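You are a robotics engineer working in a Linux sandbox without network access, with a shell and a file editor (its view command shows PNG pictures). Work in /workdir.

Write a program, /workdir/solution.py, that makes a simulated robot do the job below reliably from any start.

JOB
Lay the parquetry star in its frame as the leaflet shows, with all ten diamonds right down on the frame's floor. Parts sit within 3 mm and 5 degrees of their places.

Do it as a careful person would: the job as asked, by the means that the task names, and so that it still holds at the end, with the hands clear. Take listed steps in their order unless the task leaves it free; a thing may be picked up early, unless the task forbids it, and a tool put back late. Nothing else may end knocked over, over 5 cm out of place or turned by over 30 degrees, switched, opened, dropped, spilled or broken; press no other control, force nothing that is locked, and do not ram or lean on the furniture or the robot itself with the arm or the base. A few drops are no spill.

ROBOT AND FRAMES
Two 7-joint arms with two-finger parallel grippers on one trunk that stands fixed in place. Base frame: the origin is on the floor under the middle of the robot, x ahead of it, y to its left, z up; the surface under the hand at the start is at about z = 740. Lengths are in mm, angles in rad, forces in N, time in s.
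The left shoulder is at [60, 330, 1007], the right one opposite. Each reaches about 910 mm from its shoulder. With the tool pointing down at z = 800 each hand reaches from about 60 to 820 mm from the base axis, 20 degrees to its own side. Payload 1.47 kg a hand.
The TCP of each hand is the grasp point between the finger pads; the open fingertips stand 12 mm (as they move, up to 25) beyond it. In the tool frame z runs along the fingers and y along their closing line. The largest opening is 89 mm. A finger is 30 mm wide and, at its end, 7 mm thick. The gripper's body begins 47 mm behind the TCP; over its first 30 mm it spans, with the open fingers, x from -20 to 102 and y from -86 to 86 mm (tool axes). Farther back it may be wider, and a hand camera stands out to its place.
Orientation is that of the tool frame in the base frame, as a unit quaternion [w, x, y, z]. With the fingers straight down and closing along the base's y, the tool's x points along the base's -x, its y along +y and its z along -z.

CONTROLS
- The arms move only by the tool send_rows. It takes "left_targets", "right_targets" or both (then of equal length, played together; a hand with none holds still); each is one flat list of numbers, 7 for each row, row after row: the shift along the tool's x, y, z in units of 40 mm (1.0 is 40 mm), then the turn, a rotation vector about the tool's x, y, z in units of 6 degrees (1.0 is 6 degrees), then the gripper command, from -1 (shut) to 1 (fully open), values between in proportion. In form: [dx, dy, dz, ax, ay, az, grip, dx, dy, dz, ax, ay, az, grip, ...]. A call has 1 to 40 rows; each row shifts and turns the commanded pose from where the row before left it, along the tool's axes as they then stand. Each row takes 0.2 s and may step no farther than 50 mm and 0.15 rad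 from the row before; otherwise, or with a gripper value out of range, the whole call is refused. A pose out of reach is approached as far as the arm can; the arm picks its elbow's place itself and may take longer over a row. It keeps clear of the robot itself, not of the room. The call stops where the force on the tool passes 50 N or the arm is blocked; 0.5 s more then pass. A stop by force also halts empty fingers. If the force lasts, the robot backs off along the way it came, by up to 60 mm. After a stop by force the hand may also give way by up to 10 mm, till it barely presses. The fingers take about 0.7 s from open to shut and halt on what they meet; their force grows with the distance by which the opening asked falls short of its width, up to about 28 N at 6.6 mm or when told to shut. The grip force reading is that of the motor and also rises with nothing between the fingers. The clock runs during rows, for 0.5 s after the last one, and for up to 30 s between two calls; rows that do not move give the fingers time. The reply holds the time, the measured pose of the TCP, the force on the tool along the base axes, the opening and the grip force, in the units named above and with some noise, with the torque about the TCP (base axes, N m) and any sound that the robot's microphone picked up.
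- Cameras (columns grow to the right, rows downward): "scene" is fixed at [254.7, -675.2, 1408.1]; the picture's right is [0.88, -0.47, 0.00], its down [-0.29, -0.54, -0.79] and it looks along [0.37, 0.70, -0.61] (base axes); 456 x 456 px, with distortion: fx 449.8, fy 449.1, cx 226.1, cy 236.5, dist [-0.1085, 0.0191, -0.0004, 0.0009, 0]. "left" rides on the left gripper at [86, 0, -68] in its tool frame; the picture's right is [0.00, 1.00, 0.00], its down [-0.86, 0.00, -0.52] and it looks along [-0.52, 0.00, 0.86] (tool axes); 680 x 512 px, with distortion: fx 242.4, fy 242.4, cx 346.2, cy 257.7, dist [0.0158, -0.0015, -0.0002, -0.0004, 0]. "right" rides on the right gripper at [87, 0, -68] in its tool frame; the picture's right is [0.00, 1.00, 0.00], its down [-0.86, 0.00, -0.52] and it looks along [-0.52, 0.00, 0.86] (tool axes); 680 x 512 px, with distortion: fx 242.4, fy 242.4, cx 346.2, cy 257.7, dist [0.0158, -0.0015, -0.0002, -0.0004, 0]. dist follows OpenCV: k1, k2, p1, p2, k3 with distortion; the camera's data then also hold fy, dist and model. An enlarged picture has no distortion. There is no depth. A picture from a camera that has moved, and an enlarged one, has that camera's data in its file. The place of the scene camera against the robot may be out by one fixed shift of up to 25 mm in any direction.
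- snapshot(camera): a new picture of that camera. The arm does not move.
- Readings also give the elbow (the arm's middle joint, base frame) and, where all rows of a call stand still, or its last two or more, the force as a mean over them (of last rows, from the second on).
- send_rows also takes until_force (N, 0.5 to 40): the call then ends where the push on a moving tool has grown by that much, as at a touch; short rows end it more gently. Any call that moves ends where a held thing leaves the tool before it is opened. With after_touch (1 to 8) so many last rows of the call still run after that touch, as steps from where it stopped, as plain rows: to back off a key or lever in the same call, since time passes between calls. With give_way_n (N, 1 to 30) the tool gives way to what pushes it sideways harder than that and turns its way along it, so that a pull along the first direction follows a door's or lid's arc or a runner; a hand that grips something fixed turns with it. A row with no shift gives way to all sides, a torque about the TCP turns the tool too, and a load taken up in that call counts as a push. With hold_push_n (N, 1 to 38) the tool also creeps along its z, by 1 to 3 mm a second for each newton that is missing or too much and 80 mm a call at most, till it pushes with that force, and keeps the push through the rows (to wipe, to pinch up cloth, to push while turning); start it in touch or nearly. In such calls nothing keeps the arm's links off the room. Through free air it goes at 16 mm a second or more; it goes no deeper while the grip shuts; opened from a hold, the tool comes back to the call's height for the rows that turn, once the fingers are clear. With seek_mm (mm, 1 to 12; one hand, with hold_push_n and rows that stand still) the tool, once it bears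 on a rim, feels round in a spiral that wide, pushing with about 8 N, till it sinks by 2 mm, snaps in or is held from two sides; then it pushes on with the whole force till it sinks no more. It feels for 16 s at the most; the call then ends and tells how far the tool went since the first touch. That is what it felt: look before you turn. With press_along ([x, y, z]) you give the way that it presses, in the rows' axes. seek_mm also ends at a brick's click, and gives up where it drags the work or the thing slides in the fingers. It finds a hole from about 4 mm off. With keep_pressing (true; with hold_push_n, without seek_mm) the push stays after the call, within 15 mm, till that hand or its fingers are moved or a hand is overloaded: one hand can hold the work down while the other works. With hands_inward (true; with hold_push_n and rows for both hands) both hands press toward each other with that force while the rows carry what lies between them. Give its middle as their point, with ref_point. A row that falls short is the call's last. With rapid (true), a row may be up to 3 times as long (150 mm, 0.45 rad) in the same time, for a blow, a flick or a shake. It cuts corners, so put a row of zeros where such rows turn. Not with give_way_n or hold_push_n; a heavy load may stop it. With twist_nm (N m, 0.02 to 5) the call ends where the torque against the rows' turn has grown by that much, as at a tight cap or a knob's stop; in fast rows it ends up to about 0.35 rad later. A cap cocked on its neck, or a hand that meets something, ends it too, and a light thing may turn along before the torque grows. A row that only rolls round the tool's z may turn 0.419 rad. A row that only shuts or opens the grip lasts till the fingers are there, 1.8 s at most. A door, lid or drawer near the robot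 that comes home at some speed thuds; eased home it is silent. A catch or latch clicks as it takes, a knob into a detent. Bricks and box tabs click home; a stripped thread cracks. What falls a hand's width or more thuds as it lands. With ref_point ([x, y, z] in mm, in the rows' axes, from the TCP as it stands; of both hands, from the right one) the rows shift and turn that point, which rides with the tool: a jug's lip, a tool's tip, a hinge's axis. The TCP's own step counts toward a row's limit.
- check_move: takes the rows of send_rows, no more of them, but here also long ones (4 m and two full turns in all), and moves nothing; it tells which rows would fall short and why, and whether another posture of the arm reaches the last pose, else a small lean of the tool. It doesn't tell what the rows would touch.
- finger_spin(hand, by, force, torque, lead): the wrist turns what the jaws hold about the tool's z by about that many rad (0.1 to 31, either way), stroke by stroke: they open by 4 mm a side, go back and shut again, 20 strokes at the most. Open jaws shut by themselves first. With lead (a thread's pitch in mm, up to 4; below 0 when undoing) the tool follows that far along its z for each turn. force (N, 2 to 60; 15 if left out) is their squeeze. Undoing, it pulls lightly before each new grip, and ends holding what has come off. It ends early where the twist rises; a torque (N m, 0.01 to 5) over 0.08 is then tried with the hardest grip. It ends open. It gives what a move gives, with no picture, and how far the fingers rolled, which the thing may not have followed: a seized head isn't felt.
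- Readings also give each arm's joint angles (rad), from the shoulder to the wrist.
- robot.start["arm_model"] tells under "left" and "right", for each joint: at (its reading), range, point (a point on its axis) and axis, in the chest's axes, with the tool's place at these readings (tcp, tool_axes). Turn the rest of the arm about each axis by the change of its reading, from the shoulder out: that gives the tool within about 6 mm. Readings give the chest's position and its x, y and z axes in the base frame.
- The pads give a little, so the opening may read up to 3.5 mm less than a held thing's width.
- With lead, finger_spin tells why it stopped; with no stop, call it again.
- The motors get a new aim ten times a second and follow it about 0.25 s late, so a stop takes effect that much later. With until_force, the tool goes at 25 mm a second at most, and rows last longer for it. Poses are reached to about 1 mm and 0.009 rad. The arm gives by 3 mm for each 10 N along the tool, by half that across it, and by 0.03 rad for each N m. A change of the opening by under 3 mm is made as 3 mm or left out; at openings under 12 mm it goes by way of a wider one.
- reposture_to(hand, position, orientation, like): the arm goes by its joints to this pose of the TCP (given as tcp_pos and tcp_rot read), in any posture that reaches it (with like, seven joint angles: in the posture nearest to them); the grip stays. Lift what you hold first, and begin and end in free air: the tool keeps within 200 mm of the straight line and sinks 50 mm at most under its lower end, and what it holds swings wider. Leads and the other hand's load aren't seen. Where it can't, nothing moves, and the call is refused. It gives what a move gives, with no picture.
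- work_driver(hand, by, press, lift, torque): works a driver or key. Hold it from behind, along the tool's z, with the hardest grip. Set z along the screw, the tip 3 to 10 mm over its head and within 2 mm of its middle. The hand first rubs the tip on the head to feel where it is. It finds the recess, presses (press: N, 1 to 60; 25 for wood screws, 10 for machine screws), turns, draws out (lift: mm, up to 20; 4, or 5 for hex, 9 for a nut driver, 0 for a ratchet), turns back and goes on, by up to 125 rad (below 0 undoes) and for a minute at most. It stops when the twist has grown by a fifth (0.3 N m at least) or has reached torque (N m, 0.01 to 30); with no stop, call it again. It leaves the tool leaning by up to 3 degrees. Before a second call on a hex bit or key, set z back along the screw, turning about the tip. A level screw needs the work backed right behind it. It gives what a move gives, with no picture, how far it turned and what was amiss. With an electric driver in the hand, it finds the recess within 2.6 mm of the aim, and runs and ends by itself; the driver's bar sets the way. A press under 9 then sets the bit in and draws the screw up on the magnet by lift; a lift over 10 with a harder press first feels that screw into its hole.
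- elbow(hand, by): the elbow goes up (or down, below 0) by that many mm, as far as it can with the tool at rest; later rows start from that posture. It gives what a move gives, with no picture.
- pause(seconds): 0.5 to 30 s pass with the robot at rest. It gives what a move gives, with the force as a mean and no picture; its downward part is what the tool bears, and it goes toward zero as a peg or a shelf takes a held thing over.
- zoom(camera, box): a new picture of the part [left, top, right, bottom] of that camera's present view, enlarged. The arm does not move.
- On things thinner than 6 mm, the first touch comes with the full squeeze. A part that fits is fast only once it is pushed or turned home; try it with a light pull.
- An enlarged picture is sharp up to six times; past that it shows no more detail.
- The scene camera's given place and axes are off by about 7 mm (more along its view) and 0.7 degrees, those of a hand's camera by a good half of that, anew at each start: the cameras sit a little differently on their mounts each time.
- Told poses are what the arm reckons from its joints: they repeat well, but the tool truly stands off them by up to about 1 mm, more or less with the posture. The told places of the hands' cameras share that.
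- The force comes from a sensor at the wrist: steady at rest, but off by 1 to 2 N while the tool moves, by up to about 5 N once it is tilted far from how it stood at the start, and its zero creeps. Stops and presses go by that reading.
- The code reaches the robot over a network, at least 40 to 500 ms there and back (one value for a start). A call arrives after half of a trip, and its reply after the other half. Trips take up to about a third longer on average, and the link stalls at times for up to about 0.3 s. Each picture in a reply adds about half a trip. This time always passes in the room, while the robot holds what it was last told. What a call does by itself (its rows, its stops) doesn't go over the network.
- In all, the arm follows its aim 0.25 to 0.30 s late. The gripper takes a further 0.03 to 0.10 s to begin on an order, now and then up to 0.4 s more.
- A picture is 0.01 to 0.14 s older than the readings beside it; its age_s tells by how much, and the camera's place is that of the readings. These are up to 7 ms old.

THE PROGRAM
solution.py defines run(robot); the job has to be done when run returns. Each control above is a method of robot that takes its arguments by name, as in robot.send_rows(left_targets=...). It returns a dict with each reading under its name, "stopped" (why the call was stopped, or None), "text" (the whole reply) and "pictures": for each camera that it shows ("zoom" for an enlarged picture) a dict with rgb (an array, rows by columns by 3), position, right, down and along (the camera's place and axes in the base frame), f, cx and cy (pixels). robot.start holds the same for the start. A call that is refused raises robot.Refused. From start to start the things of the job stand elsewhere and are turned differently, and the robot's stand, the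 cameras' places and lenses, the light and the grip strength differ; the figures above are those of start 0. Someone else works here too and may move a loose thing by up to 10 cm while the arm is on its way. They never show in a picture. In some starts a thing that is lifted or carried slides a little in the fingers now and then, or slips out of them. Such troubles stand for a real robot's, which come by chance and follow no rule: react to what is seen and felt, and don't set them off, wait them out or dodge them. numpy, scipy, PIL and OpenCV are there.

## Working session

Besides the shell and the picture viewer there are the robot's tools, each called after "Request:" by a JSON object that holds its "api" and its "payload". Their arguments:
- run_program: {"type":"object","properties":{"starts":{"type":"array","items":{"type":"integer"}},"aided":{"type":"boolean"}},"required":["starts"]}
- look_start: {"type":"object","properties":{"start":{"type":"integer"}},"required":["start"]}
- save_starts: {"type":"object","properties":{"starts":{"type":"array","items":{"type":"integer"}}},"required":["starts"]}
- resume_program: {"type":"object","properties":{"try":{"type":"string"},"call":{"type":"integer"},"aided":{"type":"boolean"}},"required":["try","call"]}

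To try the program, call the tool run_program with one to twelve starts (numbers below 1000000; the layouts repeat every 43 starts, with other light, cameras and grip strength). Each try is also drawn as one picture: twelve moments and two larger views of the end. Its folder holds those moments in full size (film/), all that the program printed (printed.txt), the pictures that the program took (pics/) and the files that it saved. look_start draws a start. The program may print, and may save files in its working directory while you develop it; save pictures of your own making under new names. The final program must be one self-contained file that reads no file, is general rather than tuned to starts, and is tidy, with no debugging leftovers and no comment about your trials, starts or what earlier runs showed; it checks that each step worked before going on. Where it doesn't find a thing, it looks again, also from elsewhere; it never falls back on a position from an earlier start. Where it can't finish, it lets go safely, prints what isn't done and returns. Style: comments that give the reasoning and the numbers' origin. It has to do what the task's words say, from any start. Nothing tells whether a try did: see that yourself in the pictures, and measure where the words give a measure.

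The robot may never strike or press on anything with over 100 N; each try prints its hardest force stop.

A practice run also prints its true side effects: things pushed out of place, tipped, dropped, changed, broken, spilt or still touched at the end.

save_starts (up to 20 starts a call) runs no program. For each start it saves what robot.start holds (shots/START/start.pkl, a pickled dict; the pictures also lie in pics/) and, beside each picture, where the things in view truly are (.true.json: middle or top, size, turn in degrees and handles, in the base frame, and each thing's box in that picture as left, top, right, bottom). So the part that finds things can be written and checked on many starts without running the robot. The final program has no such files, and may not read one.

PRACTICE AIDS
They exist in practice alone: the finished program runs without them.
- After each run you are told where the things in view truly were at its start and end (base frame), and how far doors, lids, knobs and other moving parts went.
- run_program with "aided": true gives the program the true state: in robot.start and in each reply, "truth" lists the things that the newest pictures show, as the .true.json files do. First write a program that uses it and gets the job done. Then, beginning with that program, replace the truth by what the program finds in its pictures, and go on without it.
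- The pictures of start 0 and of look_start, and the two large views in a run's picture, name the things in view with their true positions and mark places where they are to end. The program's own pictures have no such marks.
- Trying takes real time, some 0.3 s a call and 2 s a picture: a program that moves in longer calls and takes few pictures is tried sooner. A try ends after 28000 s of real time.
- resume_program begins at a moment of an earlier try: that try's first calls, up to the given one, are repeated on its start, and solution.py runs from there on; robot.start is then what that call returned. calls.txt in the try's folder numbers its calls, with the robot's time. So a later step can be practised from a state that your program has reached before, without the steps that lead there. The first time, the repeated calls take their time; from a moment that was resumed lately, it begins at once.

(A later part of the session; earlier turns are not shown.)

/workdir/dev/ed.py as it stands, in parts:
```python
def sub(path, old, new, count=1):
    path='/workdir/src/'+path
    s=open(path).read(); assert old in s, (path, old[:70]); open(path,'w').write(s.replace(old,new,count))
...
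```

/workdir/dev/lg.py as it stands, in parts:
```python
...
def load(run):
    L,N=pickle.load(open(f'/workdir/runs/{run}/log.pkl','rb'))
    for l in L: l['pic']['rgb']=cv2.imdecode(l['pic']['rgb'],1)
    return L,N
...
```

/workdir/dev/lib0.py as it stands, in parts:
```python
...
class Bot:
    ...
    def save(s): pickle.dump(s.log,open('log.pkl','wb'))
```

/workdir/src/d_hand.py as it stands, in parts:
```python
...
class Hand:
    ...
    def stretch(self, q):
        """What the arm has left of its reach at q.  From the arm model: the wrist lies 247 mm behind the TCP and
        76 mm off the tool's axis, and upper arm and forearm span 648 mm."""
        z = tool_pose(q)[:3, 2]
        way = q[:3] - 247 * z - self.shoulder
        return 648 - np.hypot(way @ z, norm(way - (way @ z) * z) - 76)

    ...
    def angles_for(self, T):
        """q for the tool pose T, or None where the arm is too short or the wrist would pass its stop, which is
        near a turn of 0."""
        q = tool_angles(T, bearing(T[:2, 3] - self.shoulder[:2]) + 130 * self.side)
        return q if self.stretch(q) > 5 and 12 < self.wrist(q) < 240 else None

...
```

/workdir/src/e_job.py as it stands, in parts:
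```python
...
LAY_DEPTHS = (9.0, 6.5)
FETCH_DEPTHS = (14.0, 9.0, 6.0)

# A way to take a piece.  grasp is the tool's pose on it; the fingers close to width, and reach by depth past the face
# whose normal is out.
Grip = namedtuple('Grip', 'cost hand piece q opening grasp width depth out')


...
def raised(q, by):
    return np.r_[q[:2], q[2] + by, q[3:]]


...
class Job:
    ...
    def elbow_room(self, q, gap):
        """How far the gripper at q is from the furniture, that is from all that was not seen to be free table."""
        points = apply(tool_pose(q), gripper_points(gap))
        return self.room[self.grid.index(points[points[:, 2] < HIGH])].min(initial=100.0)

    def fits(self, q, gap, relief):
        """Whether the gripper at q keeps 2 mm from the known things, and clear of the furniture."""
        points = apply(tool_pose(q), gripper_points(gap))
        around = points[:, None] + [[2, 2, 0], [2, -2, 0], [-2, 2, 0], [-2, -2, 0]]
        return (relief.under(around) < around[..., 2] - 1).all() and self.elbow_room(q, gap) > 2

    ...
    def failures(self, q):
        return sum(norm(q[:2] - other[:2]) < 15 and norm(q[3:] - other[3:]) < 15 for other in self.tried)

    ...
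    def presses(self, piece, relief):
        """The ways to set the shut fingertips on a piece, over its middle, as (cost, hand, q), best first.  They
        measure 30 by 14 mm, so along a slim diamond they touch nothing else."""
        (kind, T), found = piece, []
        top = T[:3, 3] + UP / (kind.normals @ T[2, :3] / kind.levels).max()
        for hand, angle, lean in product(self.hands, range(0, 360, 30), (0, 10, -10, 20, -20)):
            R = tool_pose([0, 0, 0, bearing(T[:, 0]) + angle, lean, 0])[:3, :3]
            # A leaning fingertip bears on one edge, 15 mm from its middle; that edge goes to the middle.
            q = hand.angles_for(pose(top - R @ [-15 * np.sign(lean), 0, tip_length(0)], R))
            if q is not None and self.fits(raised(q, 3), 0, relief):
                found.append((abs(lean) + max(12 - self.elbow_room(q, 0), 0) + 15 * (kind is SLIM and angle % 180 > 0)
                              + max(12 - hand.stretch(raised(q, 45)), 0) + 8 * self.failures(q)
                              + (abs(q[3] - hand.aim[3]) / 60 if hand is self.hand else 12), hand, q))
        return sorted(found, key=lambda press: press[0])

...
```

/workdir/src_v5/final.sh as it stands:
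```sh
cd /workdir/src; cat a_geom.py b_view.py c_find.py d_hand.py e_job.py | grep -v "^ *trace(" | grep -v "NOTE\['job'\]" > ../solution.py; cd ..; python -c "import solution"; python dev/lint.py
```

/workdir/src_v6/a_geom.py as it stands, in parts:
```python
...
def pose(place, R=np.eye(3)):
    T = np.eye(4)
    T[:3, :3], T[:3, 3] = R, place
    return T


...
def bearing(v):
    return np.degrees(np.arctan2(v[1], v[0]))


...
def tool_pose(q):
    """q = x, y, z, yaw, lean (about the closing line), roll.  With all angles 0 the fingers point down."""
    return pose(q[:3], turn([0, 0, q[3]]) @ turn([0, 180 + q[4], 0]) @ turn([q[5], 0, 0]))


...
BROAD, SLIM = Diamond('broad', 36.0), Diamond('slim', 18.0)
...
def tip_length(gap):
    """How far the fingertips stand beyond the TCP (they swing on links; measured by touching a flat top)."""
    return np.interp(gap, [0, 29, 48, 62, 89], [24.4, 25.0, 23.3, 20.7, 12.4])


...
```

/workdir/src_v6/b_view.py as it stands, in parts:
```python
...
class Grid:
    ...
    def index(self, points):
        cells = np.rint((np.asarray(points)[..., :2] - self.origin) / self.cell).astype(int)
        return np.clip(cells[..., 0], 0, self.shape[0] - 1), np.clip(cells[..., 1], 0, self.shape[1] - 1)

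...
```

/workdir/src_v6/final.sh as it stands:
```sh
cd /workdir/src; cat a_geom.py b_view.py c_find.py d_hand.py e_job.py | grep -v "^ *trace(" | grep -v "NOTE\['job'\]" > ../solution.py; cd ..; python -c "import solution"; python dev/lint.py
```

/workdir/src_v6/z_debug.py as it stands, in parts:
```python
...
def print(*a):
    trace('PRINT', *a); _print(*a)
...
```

```bash
cd /workdir && python - <<'EOF'
import json,glob,numpy as np
for f in sorted(glob.glob('runs/036_start85/pics/*_zoom.json')):
    if f[-13:-10] in ('020','022','034','037','039','042','343','345','348','350'):
        j=json.load(open(f)); print(f[-13:-10],np.round(j['position']).astype(int).tolist(),int(j['f']),end=' | ')
EOF
echo; python dev/plan.py runs/036_start85 635 -50 042 ;  python dev/plan.py runs/036_start85 635 -50 042 343 345 348 350
```

```text
020 [454, -72, 997] 685 | 022 [456, 184, 1127] 371 | 034 [665, -11, 967] 420 | 037 [582, 28, 912] 374 | 039 [452, -14, 997] 685 | 042 [459, -258, 1127] 363 | 343 [610, -300, 1028] 354 | 345 [672, -281, 1027] 397 | 348 [571, -351, 1028] 361 | 350 [611, -300, 1027] 352 | 
[ 671. -391.  751.] 3.7614441469259337
-385 [38, 38, 32, 28, 31, 32, 32, 38, 32, 32]
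-393 [30, 31, 25, 20, 23, 25, 24, 31, 25, 24]
-401 [22, 23, 18, 12, 16, 17, 17, 24, 17, 17]
-409 [14, 16, 12, 4, 8, 10, 10, 17, 10, 10]
-417 [6, 8, 6, 0, 0, 2, 2, 10, 4, 2]
-425 [0, 0, 0, 0, 0, 0, 0, 2, 0, 0]
-433 [0, 0, 0, 0, 0, 0, 0, 0, 0, 0]
grips 0
presses 0
[ 671. -391.  751.] 3.7614441469259337
-385 [40, 40, 40, 34, 34, 38, 40, 40, 40, 40]
-393 [32, 32, 32, 26, 26, 30, 32, 32, 32, 32]
-401 [24, 24, 24, 18, 18, 22, 25, 25, 25, 24]
-409 [16, 16, 16, 11, 10, 14, 17, 17, 17, 16]
-417 [8, 8, 8, 4, 4, 7, 10, 10, 10, 8]
-425 [2, 0, 2, 0, 0, 0, 2, 2, 2, 0]
-433 [0, 0, 0, 0, 0, 0, 0, 0, 0, 0]
grips 0
presses 0
```

```bash
cd /workdir && ls shots | sort -n | tr '\n' ' '; python - <<'EOF'
import json,glob,numpy as np
rows=[]
for s in range(200):
    fs=glob.glob('shots/%d/pics/*.true.json'%s)
    if not fs: continue
    things={}
    for f in fs:
        t=json.load(open(f)); t=t if isinstance(t,list) else t.get('things',t)
        for e in t: things[(e['name'],tuple(np.round(e.get('middle',e.get('top')))))]=e
    if not rows: print(list(things.values())[0]); print([e for (n,_),e in things.items() if n=='slotted block'][:1])
    fy=[m[1] for (n,m) in things if n=='ten-sided frame']
    if not fy: continue
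    gaps=sorted((m[1]-(fy[0]-415),m[0]) for (n,m) in things if n=='slim diamond')
    if gaps: rows.append((gaps[0][0],s,gaps[0][1]))
print(sorted((int(a),b,int(c)) for a,b,c in rows)[:16])
EOF
```

```text
0 1 2 3 4 5 6 7 8 9 10 11 12 13 14 15 16 17 18 19 20 21 22 23 24 25 26 27 28 29 30 31 32 33 34 35 36 37 38 39 40 41 42 43 44 45 AttributeError: 'NoneType' object has no attribute 'rint'

The above exception was the direct cause of the following exception:

Traceback (most recent call last):
  File "<stdin>", line 9, in <module>
TypeError: loop of ufunc does not support argument 0 of type NoneType which has no callable rint method
```

```bash
cd /workdir && head -c 420 shots/42/pics/000_scene.true.json; echo; python - <<'EOF'
import json,glob,numpy as np
rows=[]
for s in range(46):
    things={}
    for f in glob.glob('shots/%d/pics/*.true.json'%s):
        t=json.load(open(f)); t=t if isinstance(t,list) else t.get('things',t)
        for e in t:
            m=e.get('middle') or e.get('middle_mm') or next((v for k,v in e.items() if isinstance(v,list) and len(v)==3),None)
            if m: things[(e['name'],tuple(np.round(m)))]=e
    fy=[m[1] for (n,m) in things if n=='ten-sided frame']
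    if not fy: continue
    gaps=sorted((m[1]-(fy[0]-415),m[0]) for (n,m) in things if n=='slim diamond')
    if gaps: rows.append((gaps[0][0],s,gaps[0][1]))
print(len(rows),sorted((int(a),b,int(c)) for a,b,c in rows)[:16])
EOF
```

```text
{"time_s": 0.0, "things": [{"name": "broad diamond", "centre": [549.0, 137.0, 750.0], "size": [58.0, 80.0, 20.0], "yaw": -100.0, "tilt": 0, "foot_top_z": [740.0, 760.0], "box": [212, 310, 248, 337]}, {"name": "broad diamond", "centre": [624.0, 265.0, 750.0], "size": [58.0, 80.0, 20.0], "yaw": -112.0, "tilt": 0, "foot_top_z": [740.0, 760.0], "box": [158, 357, 192, 386]}, {"name": "broad diamond", "centre": [675.0, 178
37 [(81, 8, 682), (83, 15, 669), (83, 19, 709), (84, 13, 711), (88, 32, 606), (90, 20, 733), (90, 25, 601), (91, 28, 747), (93, 12, 714), (94, 5, 437), (95, 9, 681), (95, 22, 564), (96, 2, 682), (97, 7, 749), (97, 10, 651), (99, 24, 718)]
```

```bash
cd /workdir && PYTHONPATH=dev python - <<'EOF'
from ed import sub
sub('e_job.py', """        for hand, angle, lean in product(self.hands, range(0, 360, 30), (0, 10, -10, 20, -20)):
            R = tool_pose([0, 0, 0, bearing(T[:, 0]) + angle, lean, 0])[:3, :3]
            # A leaning fingertip bears on one edge, 15 mm from its middle; that edge goes to the middle.
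            q = hand.angles_for(pose(top - R @ [-15 * np.sign(lean), 0, tip_length(0)], R))
            if q is not None and self.fits(raised(q, 3), 0, relief):
                found.append((abs(lean) + max(12 - self.elbow_room(q, 0), 0) + 15 * (kind is SLIM and angle % 180 > 0)
                              + max(12 - hand.stretch(raised(q, 45)), 0) + 8 * self.failures(q)
""", """        for hand, angle, slant in product(self.hands, range(0, 360, 30), SLANTS):
            R = tool_pose([0, 0, 0, bearing(T[:, 0]) + angle, *slant])[:3, :3]
            # Slanting fingertips bear on their lowest edge; that edge goes to the middle.
            edge = -np.sign(R[2, :2].round(3)) * [15, 7]
            q = hand.angles_for(pose(top - R @ [*edge, tip_length(0)], R))
            if q is not None and self.fits(raised(q, 3), 0, relief):
                found.append((norm(slant) + max(12 - self.elbow_room(q, 0), 0) + 15 * (kind is SLIM and angle % 180 > 0)
                              + max(12 - hand.stretch(raised(q, 45)), 0) + 8 * self.failures(q)
""")
sub('e_job.py', """FETCH_DEPTHS = (14.0, 9.0, 6.0)
""", """FETCH_DEPTHS = (14.0, 9.0, 6.0)

# The leans and rolls of shut fingers that press on a diamond.  Upright, the gripper needs 45 mm to the nearest
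# furniture; rolled away from it by 35 degrees it needs 12, which is less than half a slim diamond's width.
SLANTS = [(lean, 0) for lean in (0, 10, -10, 20, -20)] + [(0, roll) for roll in (25, -25, 35, -35)]
""")
EOF
sh src/final.sh;  python dev/plan.py runs/036_start85 635 -50 042 | tail -9
```

```text
1629 lines
-409 [14, 16, 12, 4, 8, 10, 10, 17, 10, 10]
-417 [6, 8, 6, 0, 0, 2, 2, 10, 4, 2]
-425 [0, 0, 0, 0, 0, 0, 0, 2, 0, 0]
-433 [0, 0, 0, 0, 0, 0, 0, 0, 0, 0]
grips 0
presses 3
40 right [ 671. -383.  785. -176.    0.  -35.] 10.0 [(0, 10), (0, 20), (0, 30), (0, 40), (0, 50)]
55 right [ 675. -384.  785.  -26.   -0.   35.] 7.211102550927978 [(0, 10), (0, 20), (0, 30), (0, 40), (0, 50)]
60 right [ 667. -385.  785. -146.    0.  -35.] 4.0 [(0, 10), (0, 20), (0, 30), (0, 40), (0, 50)]
```

Request:
{"api": "run_program", "payload": {"starts": [85,128,94,105]}}

```text
start 85: the program ran to its end; ended at 594 s after 330 calls; force stops 0; side effects: none; picture: runs/037_start85/film.png
truly, at the start (base frame, mm): broad diamond middle [549.0, 137.0, 750.0], turned -100.0 degrees; broad diamond middle [624.0, 265.0, 750.0], turned -112.0 degrees; broad diamond middle [675.0, 178.0, 750.0], turned -86.0 degrees; broad diamond middle [771.0, 132.0, 750.0], turned -97.0 degrees; broad diamond middle [745.0, 263.0, 750.0], turned -68.0 degrees; slim diamond middle [567.0, -233.0, 750.0], turned -98.0 degrees; slim diamond middle [635.0, -327.0, 750.0], turned -85.0 degrees; slim diamond middle [685.0, -275.0, 750.0], turned -90.0 degrees; slim diamond middle [766.0, -220.0, 750.0], turned -109.0 degrees; slim diamond middle [672.0, -390.0, 750.0], turned -87.0 degrees; lower drawer side middle [620.0, -680.0, 755.0], turned -90.0 degrees; drawer front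 middle [585.0, -465.0, 808.0], turned 0.0 degrees; brass finial middle [538.0, 490.0, 895.0], turned -180.0 degrees; divider middle [645.0, -465.0, 800.0], turned 0.0 degrees; divider middle [695.0, -465.0, 800.0], turned 0.0 degrees; slotted block middle [670.0, -465.0, 755.0], turned 0.0 degrees
truly, at the end (base frame, mm): broad diamond middle [675.0, -49.0, 761.0], turned -90.0 degrees; broad diamond middle [602.0, -26.0, 761.0], turned -126.0 degrees; broad diamond middle [648.0, -11.0, 761.0], turned -18.0 degrees; broad diamond middle [647.0, -88.0, 761.0], turned -162.0 degrees; broad diamond middle [602.0, -73.0, 761.0], turned -54.0 degrees; slim diamond middle [688.0, -11.0, 761.0], turned -144.0 degrees; slim diamond middle [570.0, -50.0, 761.0], turned 0.0 degrees; slim diamond middle [616.0, 13.0, 761.0], turned -72.0 degrees; slim diamond middle [615.0, -112.0, 761.0], turned -109.0 degrees; slim diamond middle [687.0, -88.0, 761.0], turned -36.0 degrees; brass finial middle [538.0, 490.0, 895.0], turned -180.0 degrees; spindle middle [584.0, 490.0, 816.0], turned -180.0 degrees; drawer front middle [585.0, -465.0, 808.0], turned 0.0 degrees; top rail middle [650.0, 490.0, 868.0], turned 180.0 degrees; spindle middle [628.0, 490.0, 816.0], turned 180.0 degrees; divider middle [645.0, -465.0, 800.0], turned 0.0 degrees
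The star is laid.

start 128: the program ran to its end; ended at 654 s after 345 calls; force stops 0; side effects: none; picture: runs/037_start128/film.png
truly, at the start (base frame, mm): broad diamond middle [549.0, 137.0, 750.0], turned -100.0 degrees; broad diamond middle [624.0, 265.0, 750.0], turned -112.0 degrees; broad diamond middle [675.0, 178.0, 750.0], turned -86.0 degrees; broad diamond middle [771.0, 132.0, 750.0], turned -97.0 degrees; broad diamond middle [745.0, 263.0, 750.0], turned -68.0 degrees; slim diamond middle [567.0, -233.0, 750.0], turned -98.0 degrees; slim diamond middle [635.0, -327.0, 750.0], turned -85.0 degrees; slim diamond middle [685.0, -275.0, 750.0], turned -90.0 degrees; slim diamond middle [766.0, -220.0, 750.0], turned -109.0 degrees; slim diamond middle [672.0, -390.0, 750.0], turned -87.0 degrees; drawer front middle [585.0, -465.0, 808.0], turned 0.0 degrees; ten-sided frame middle [635.0, -50.0, 752.0], turned -90.0 degrees; divider middle [645.0, -465.0, 800.0], turned 0.0 degrees; brass finial middle [538.0, 490.0, 895.0], turned -180.0 degrees; divider middle [695.0, -465.0, 800.0], turned 0.0 degrees; slotted block middle [670.0, -465.0, 755.0], turned 0.0 degrees
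truly, at the end (base frame, mm): broad diamond middle [675.0, -50.0, 761.0], turned -90.0 degrees; broad diamond middle [603.0, -26.0, 761.0], turned -126.0 degrees; broad diamond middle [647.0, -12.0, 761.0], turned -18.0 degrees; broad diamond middle [647.0, -89.0, 761.0], turned 18.0 degrees; broad diamond middle [602.0, -74.0, 761.0], turned -54.0 degrees; slim diamond middle [688.0, -12.0, 761.0], turned -144.0 degrees; slim diamond middle [570.0, -51.0, 761.0], turned 0.0 degrees; slim diamond middle [616.0, 12.0, 761.0], turned -71.0 degrees; slim diamond middle [615.0, -112.0, 761.0], turned -108.0 degrees; slim diamond middle [688.0, -88.0, 761.0], turned -37.0 degrees; brass finial middle [538.0, 490.0, 895.0], turned -180.0 degrees; spindle middle [584.0, 490.0, 816.0], turned -180.0 degrees; drawer front middle [585.0, -465.0, 808.0], turned 0.0 degrees; top rail middle [650.0, 490.0, 868.0], turned 180.0 degrees; spindle middle [628.0, 490.0, 816.0], turned 180.0 degrees; divider middle [645.0, -465.0, 800.0], turned 0.0 degrees
Trying again: the fingers did not close on the sides of the diamond
The star is laid.

start 94: the program ran to its end; ended at 557 s after 307 calls; force stops 0; side effects: none; picture: runs/037_start94/film.png
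truly, at the start (base frame, mm): broad diamond middle [491.0, 132.0, 750.0], turned -82.0 degrees; broad diamond middle [461.0, 226.0, 750.0], turned -71.0 degrees; broad diamond middle [617.0, 161.0, 750.0], turned -85.0 degrees; broad diamond middle [718.0, 140.0, 750.0], turned -96.0 degrees; broad diamond middle [642.0, 286.0, 750.0], turned -99.0 degrees; slim diamond middle [511.0, -240.0, 750.0], turned -87.0 degrees; slim diamond middle [452.0, -340.0, 750.0], turned -108.0 degrees; slim diamond middle [625.0, -278.0, 750.0], turned -86.0 degrees; slim diamond middle [679.0, -220.0, 750.0], turned -99.0 degrees; slim diamond middle [682.0, -384.0, 750.0], turned -85.0 degrees; brass finial middle [488.0, 490.0, 895.0], turned -180.0 degrees; drawer front middle [535.0, -465.0, 808.0], turned 0.0 degrees; top rail middle [600.0, 490.0, 868.0], turned 180.0 degrees; spindle middle [534.0, 490.0, 816.0], turned -180.0 degrees; ten-sided frame middle [585.0, -50.0, 752.0], turned -90.0 degrees; spindle middle [578.0, 490.0, 816.0], turned 180.0 degrees
truly, at the end (base frame, mm): broad diamond middle [626.0, -50.0, 761.0], turned -90.0 degrees; broad diamond middle [598.0, -12.0, 761.0], turned -18.0 degrees; broad diamond middle [553.0, -74.0, 761.0], turned -54.0 degrees; broad diamond middle [598.0, -88.0, 761.0], turned 18.0 degrees; broad diamond middle [553.0, -26.0, 761.0], turned -126.0 degrees; slim diamond middle [520.0, -51.0, 761.0], turned 0.0 degrees; slim diamond middle [639.0, -12.0, 761.0], turned -144.0 degrees; slim diamond middle [566.0, 13.0, 761.0], turned -72.0 degrees; slim diamond middle [565.0, -112.0, 761.0], turned -108.0 degrees; slim diamond middle [638.0, -88.0, 761.0], turned -36.0 degrees; brass finial middle [488.0, 490.0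, 895.0], turned -180.0 degrees; spindle middle [534.0, 490.0, 816.0], turned -180.0 degrees; drawer front middle [535.0, -465.0, 808.0], turned 0.0 degrees; top rail middle [600.0, 490.0, 868.0], turned 180.0 degrees; spindle middle [578.0, 490.0, 816.0], turned 180.0 degrees; divider middle [595.0, -465.0, 800.0], turned 0.0 degrees
The star is laid.

start 105: the program ran to its end; ended at 721 s after 354 calls; force stops 0; side effects: none; picture: runs/037_start105/film.png
truly, at the start (base frame, mm): broad diamond middle [499.0, 140.0, 750.0], turned -91.0 degrees; broad diamond middle [541.0, 260.0, 750.0], turned -116.0 degrees; broad diamond middle [613.0, 134.0, 750.0], turned -91.0 degrees; broad diamond middle [746.0, 135.0, 750.0], turned -88.0 degrees; broad diamond middle [720.0, 274.0, 750.0], turned -97.0 degrees; slim diamond middle [611.0, -228.0, 750.0], turned -97.0 degrees; slim diamond middle [499.0, -310.0, 750.0], turned -112.0 degrees; slim diamond middle [632.0, -309.0, 750.0], turned -89.0 degrees; slim diamond middle [757.0, -264.0, 750.0], turned -94.0 degrees; slim diamond middle [709.0, -382.0, 750.0], turned -82.0 degrees; ten-sided frame middle [635.0, -50.0, 752.0], turned -90.0 degrees; drawer front middle [585.0, -465.0, 808.0], turned 0.0 degrees; brass finial middle [538.0, 490.0, 895.0], turned -180.0 degrees; divider middle [645.0, -465.0, 800.0], turned 0.0 degrees; spindle middle [584.0, 490.0, 816.0], turned -180.0 degrees; top rail middle [650.0, 490.0, 868.0], turned 180.0 degrees
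truly, at the end (base frame, mm): broad diamond middle [675.0, -49.0, 761.0], turned -90.0 degrees; broad diamond middle [602.0, -73.0, 761.0], turned -54.0 degrees; broad diamond middle [647.0, -11.0, 761.0], turned -18.0 degrees; broad diamond middle [647.0, -88.0, 761.0], turned -162.0 degrees; broad diamond middle [602.0, -26.0, 761.0], turned -126.0 degrees; slim diamond middle [570.0, -50.0, 761.0], turned 0.0 degrees; slim diamond middle [689.0, -11.0, 761.0], turned -144.0 degrees; slim diamond middle [615.0, 12.0, 761.0], turned -72.0 degrees; slim diamond middle [615.0, -112.0, 761.0], turned -108.0 degrees; slim diamond middle [689.0, -88.0, 761.0], turned -36.0 degrees; brass finial middle [538.0, 490.0, 895.0], turned -180.0 degrees; spindle middle [584.0, 490.0, 816.0], turned -180.0 degrees; drawer front middle [585.0, -465.0, 808.0], turned 0.0 degrees; top rail middle [650.0, 490.0, 868.0], turned 180.0 degrees; spindle middle [628.0, 490.0, 816.0], turned 180.0 degrees; divider middle [645.0, -465.0, 800.0], turned 0.0 degrees
Trying again: the fingers did not close on the sides of the diamond
The star is laid.
```

```bash
cd /workdir && python - <<'EOF'
import json,glob,numpy as np
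from PIL import Image, ImageDraw
ims=[]
for d in ('037_start85','037_start128','037_start105'):
    fs=sorted(glob.glob('runs/%s/pics/*_zoom.json'%d))
    row=[f for f in fs if abs(json.load(open(f))['right'][2])>0.25]
    print(d,[f[-13:-10] for f in row],[f[-13:-10] for f in fs[-8:]])
    if row:
        k=fs.index(row[0])
        for f in fs[k:k+3]:
            i=Image.open(f[:-5]+'.png').convert('RGB'); i.thumbnail((400,300)); ImageDraw.Draw(i).text((3,3),d+' '+f[-13:-10],fill=(255,0,0)); ims.append(i)
out=Image.new('RGB',(1200,300*((len(ims)+2)//3)))
for k,i in enumerate(ims): out.paste(i,(400*(k%3),300*(k//3)))
out.save('/tmp/six.png')
EOF
```

```text
037_start85 ['335'] ['309', '316', '332', '335', '342', '345', '352', '375']
037_start128 ['352'] ['328', '335', '349', '352', '359', '362', '372', '390']
037_start105 ['360'] ['341', '357', '360', '367', '370', '377', '391', '402']
```

View /tmp/six.png

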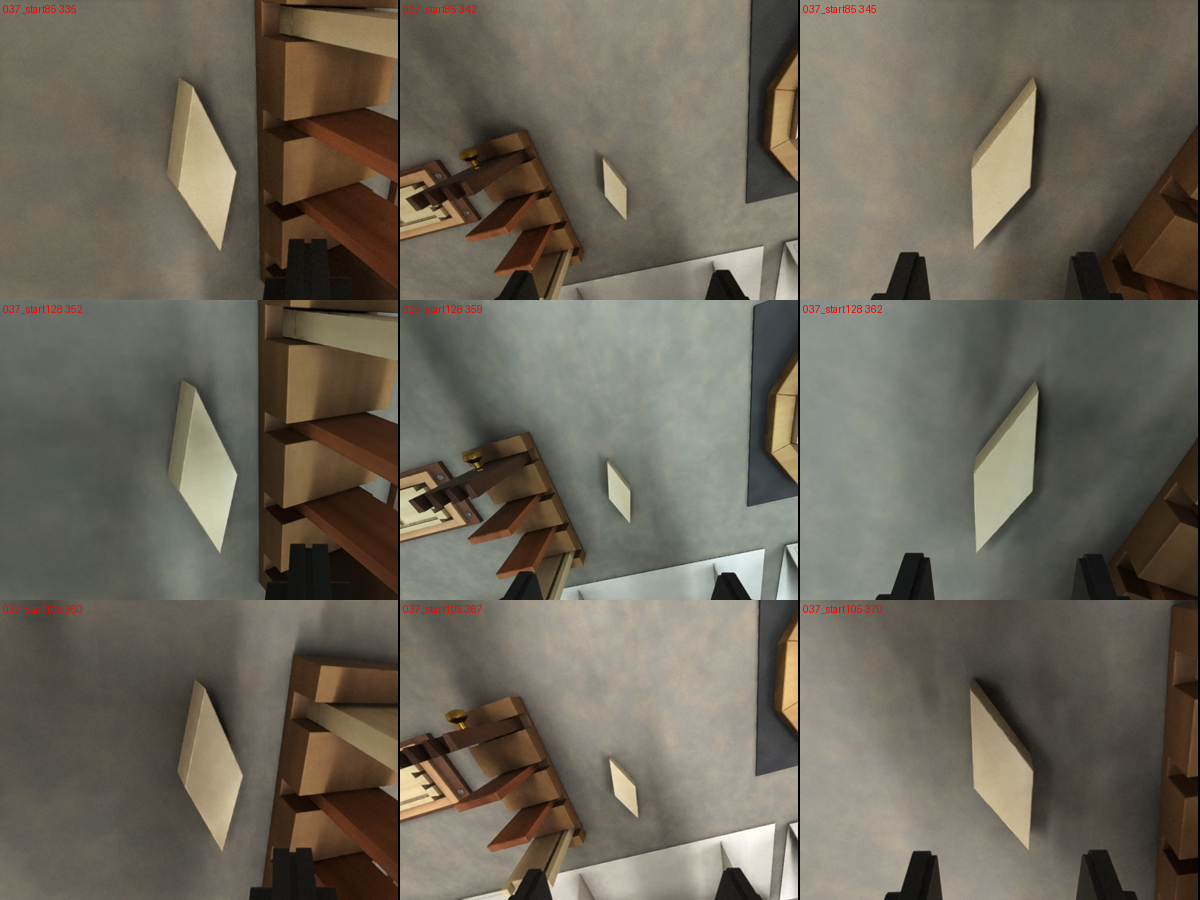

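```bash
cd /workdir && cp solution.py final_candidate.py && md5sum solution.py && python -c "
import random
r=random.Random(11); L=[l for l in range(43) if l not in (42,8,19)]; r.shuffle(L)
S=[l+43*r.randrange(30,230) for l in L]
for i in range(0,40,10): print(S[i:i+10])" | tee dev/final_starts.txt
```

```text
5daa836eabc5de8f9a0decc60eee95c7  solution.py
[6986, 3834, 8324, 4532, 6775, 1356, 8563, 2204, 6347, 8499]
[4378, 5778, 7392, 2202, 9087, 4085, 4759, 9670, 3820, 6924]
[4462, 1609, 2023, 7486, 9728, 2466, 5679, 2456, 4499, 5525]
[2043, 1494, 8855, 1302, 3625, 3603, 1890, 6481, 5455, 9103]
```

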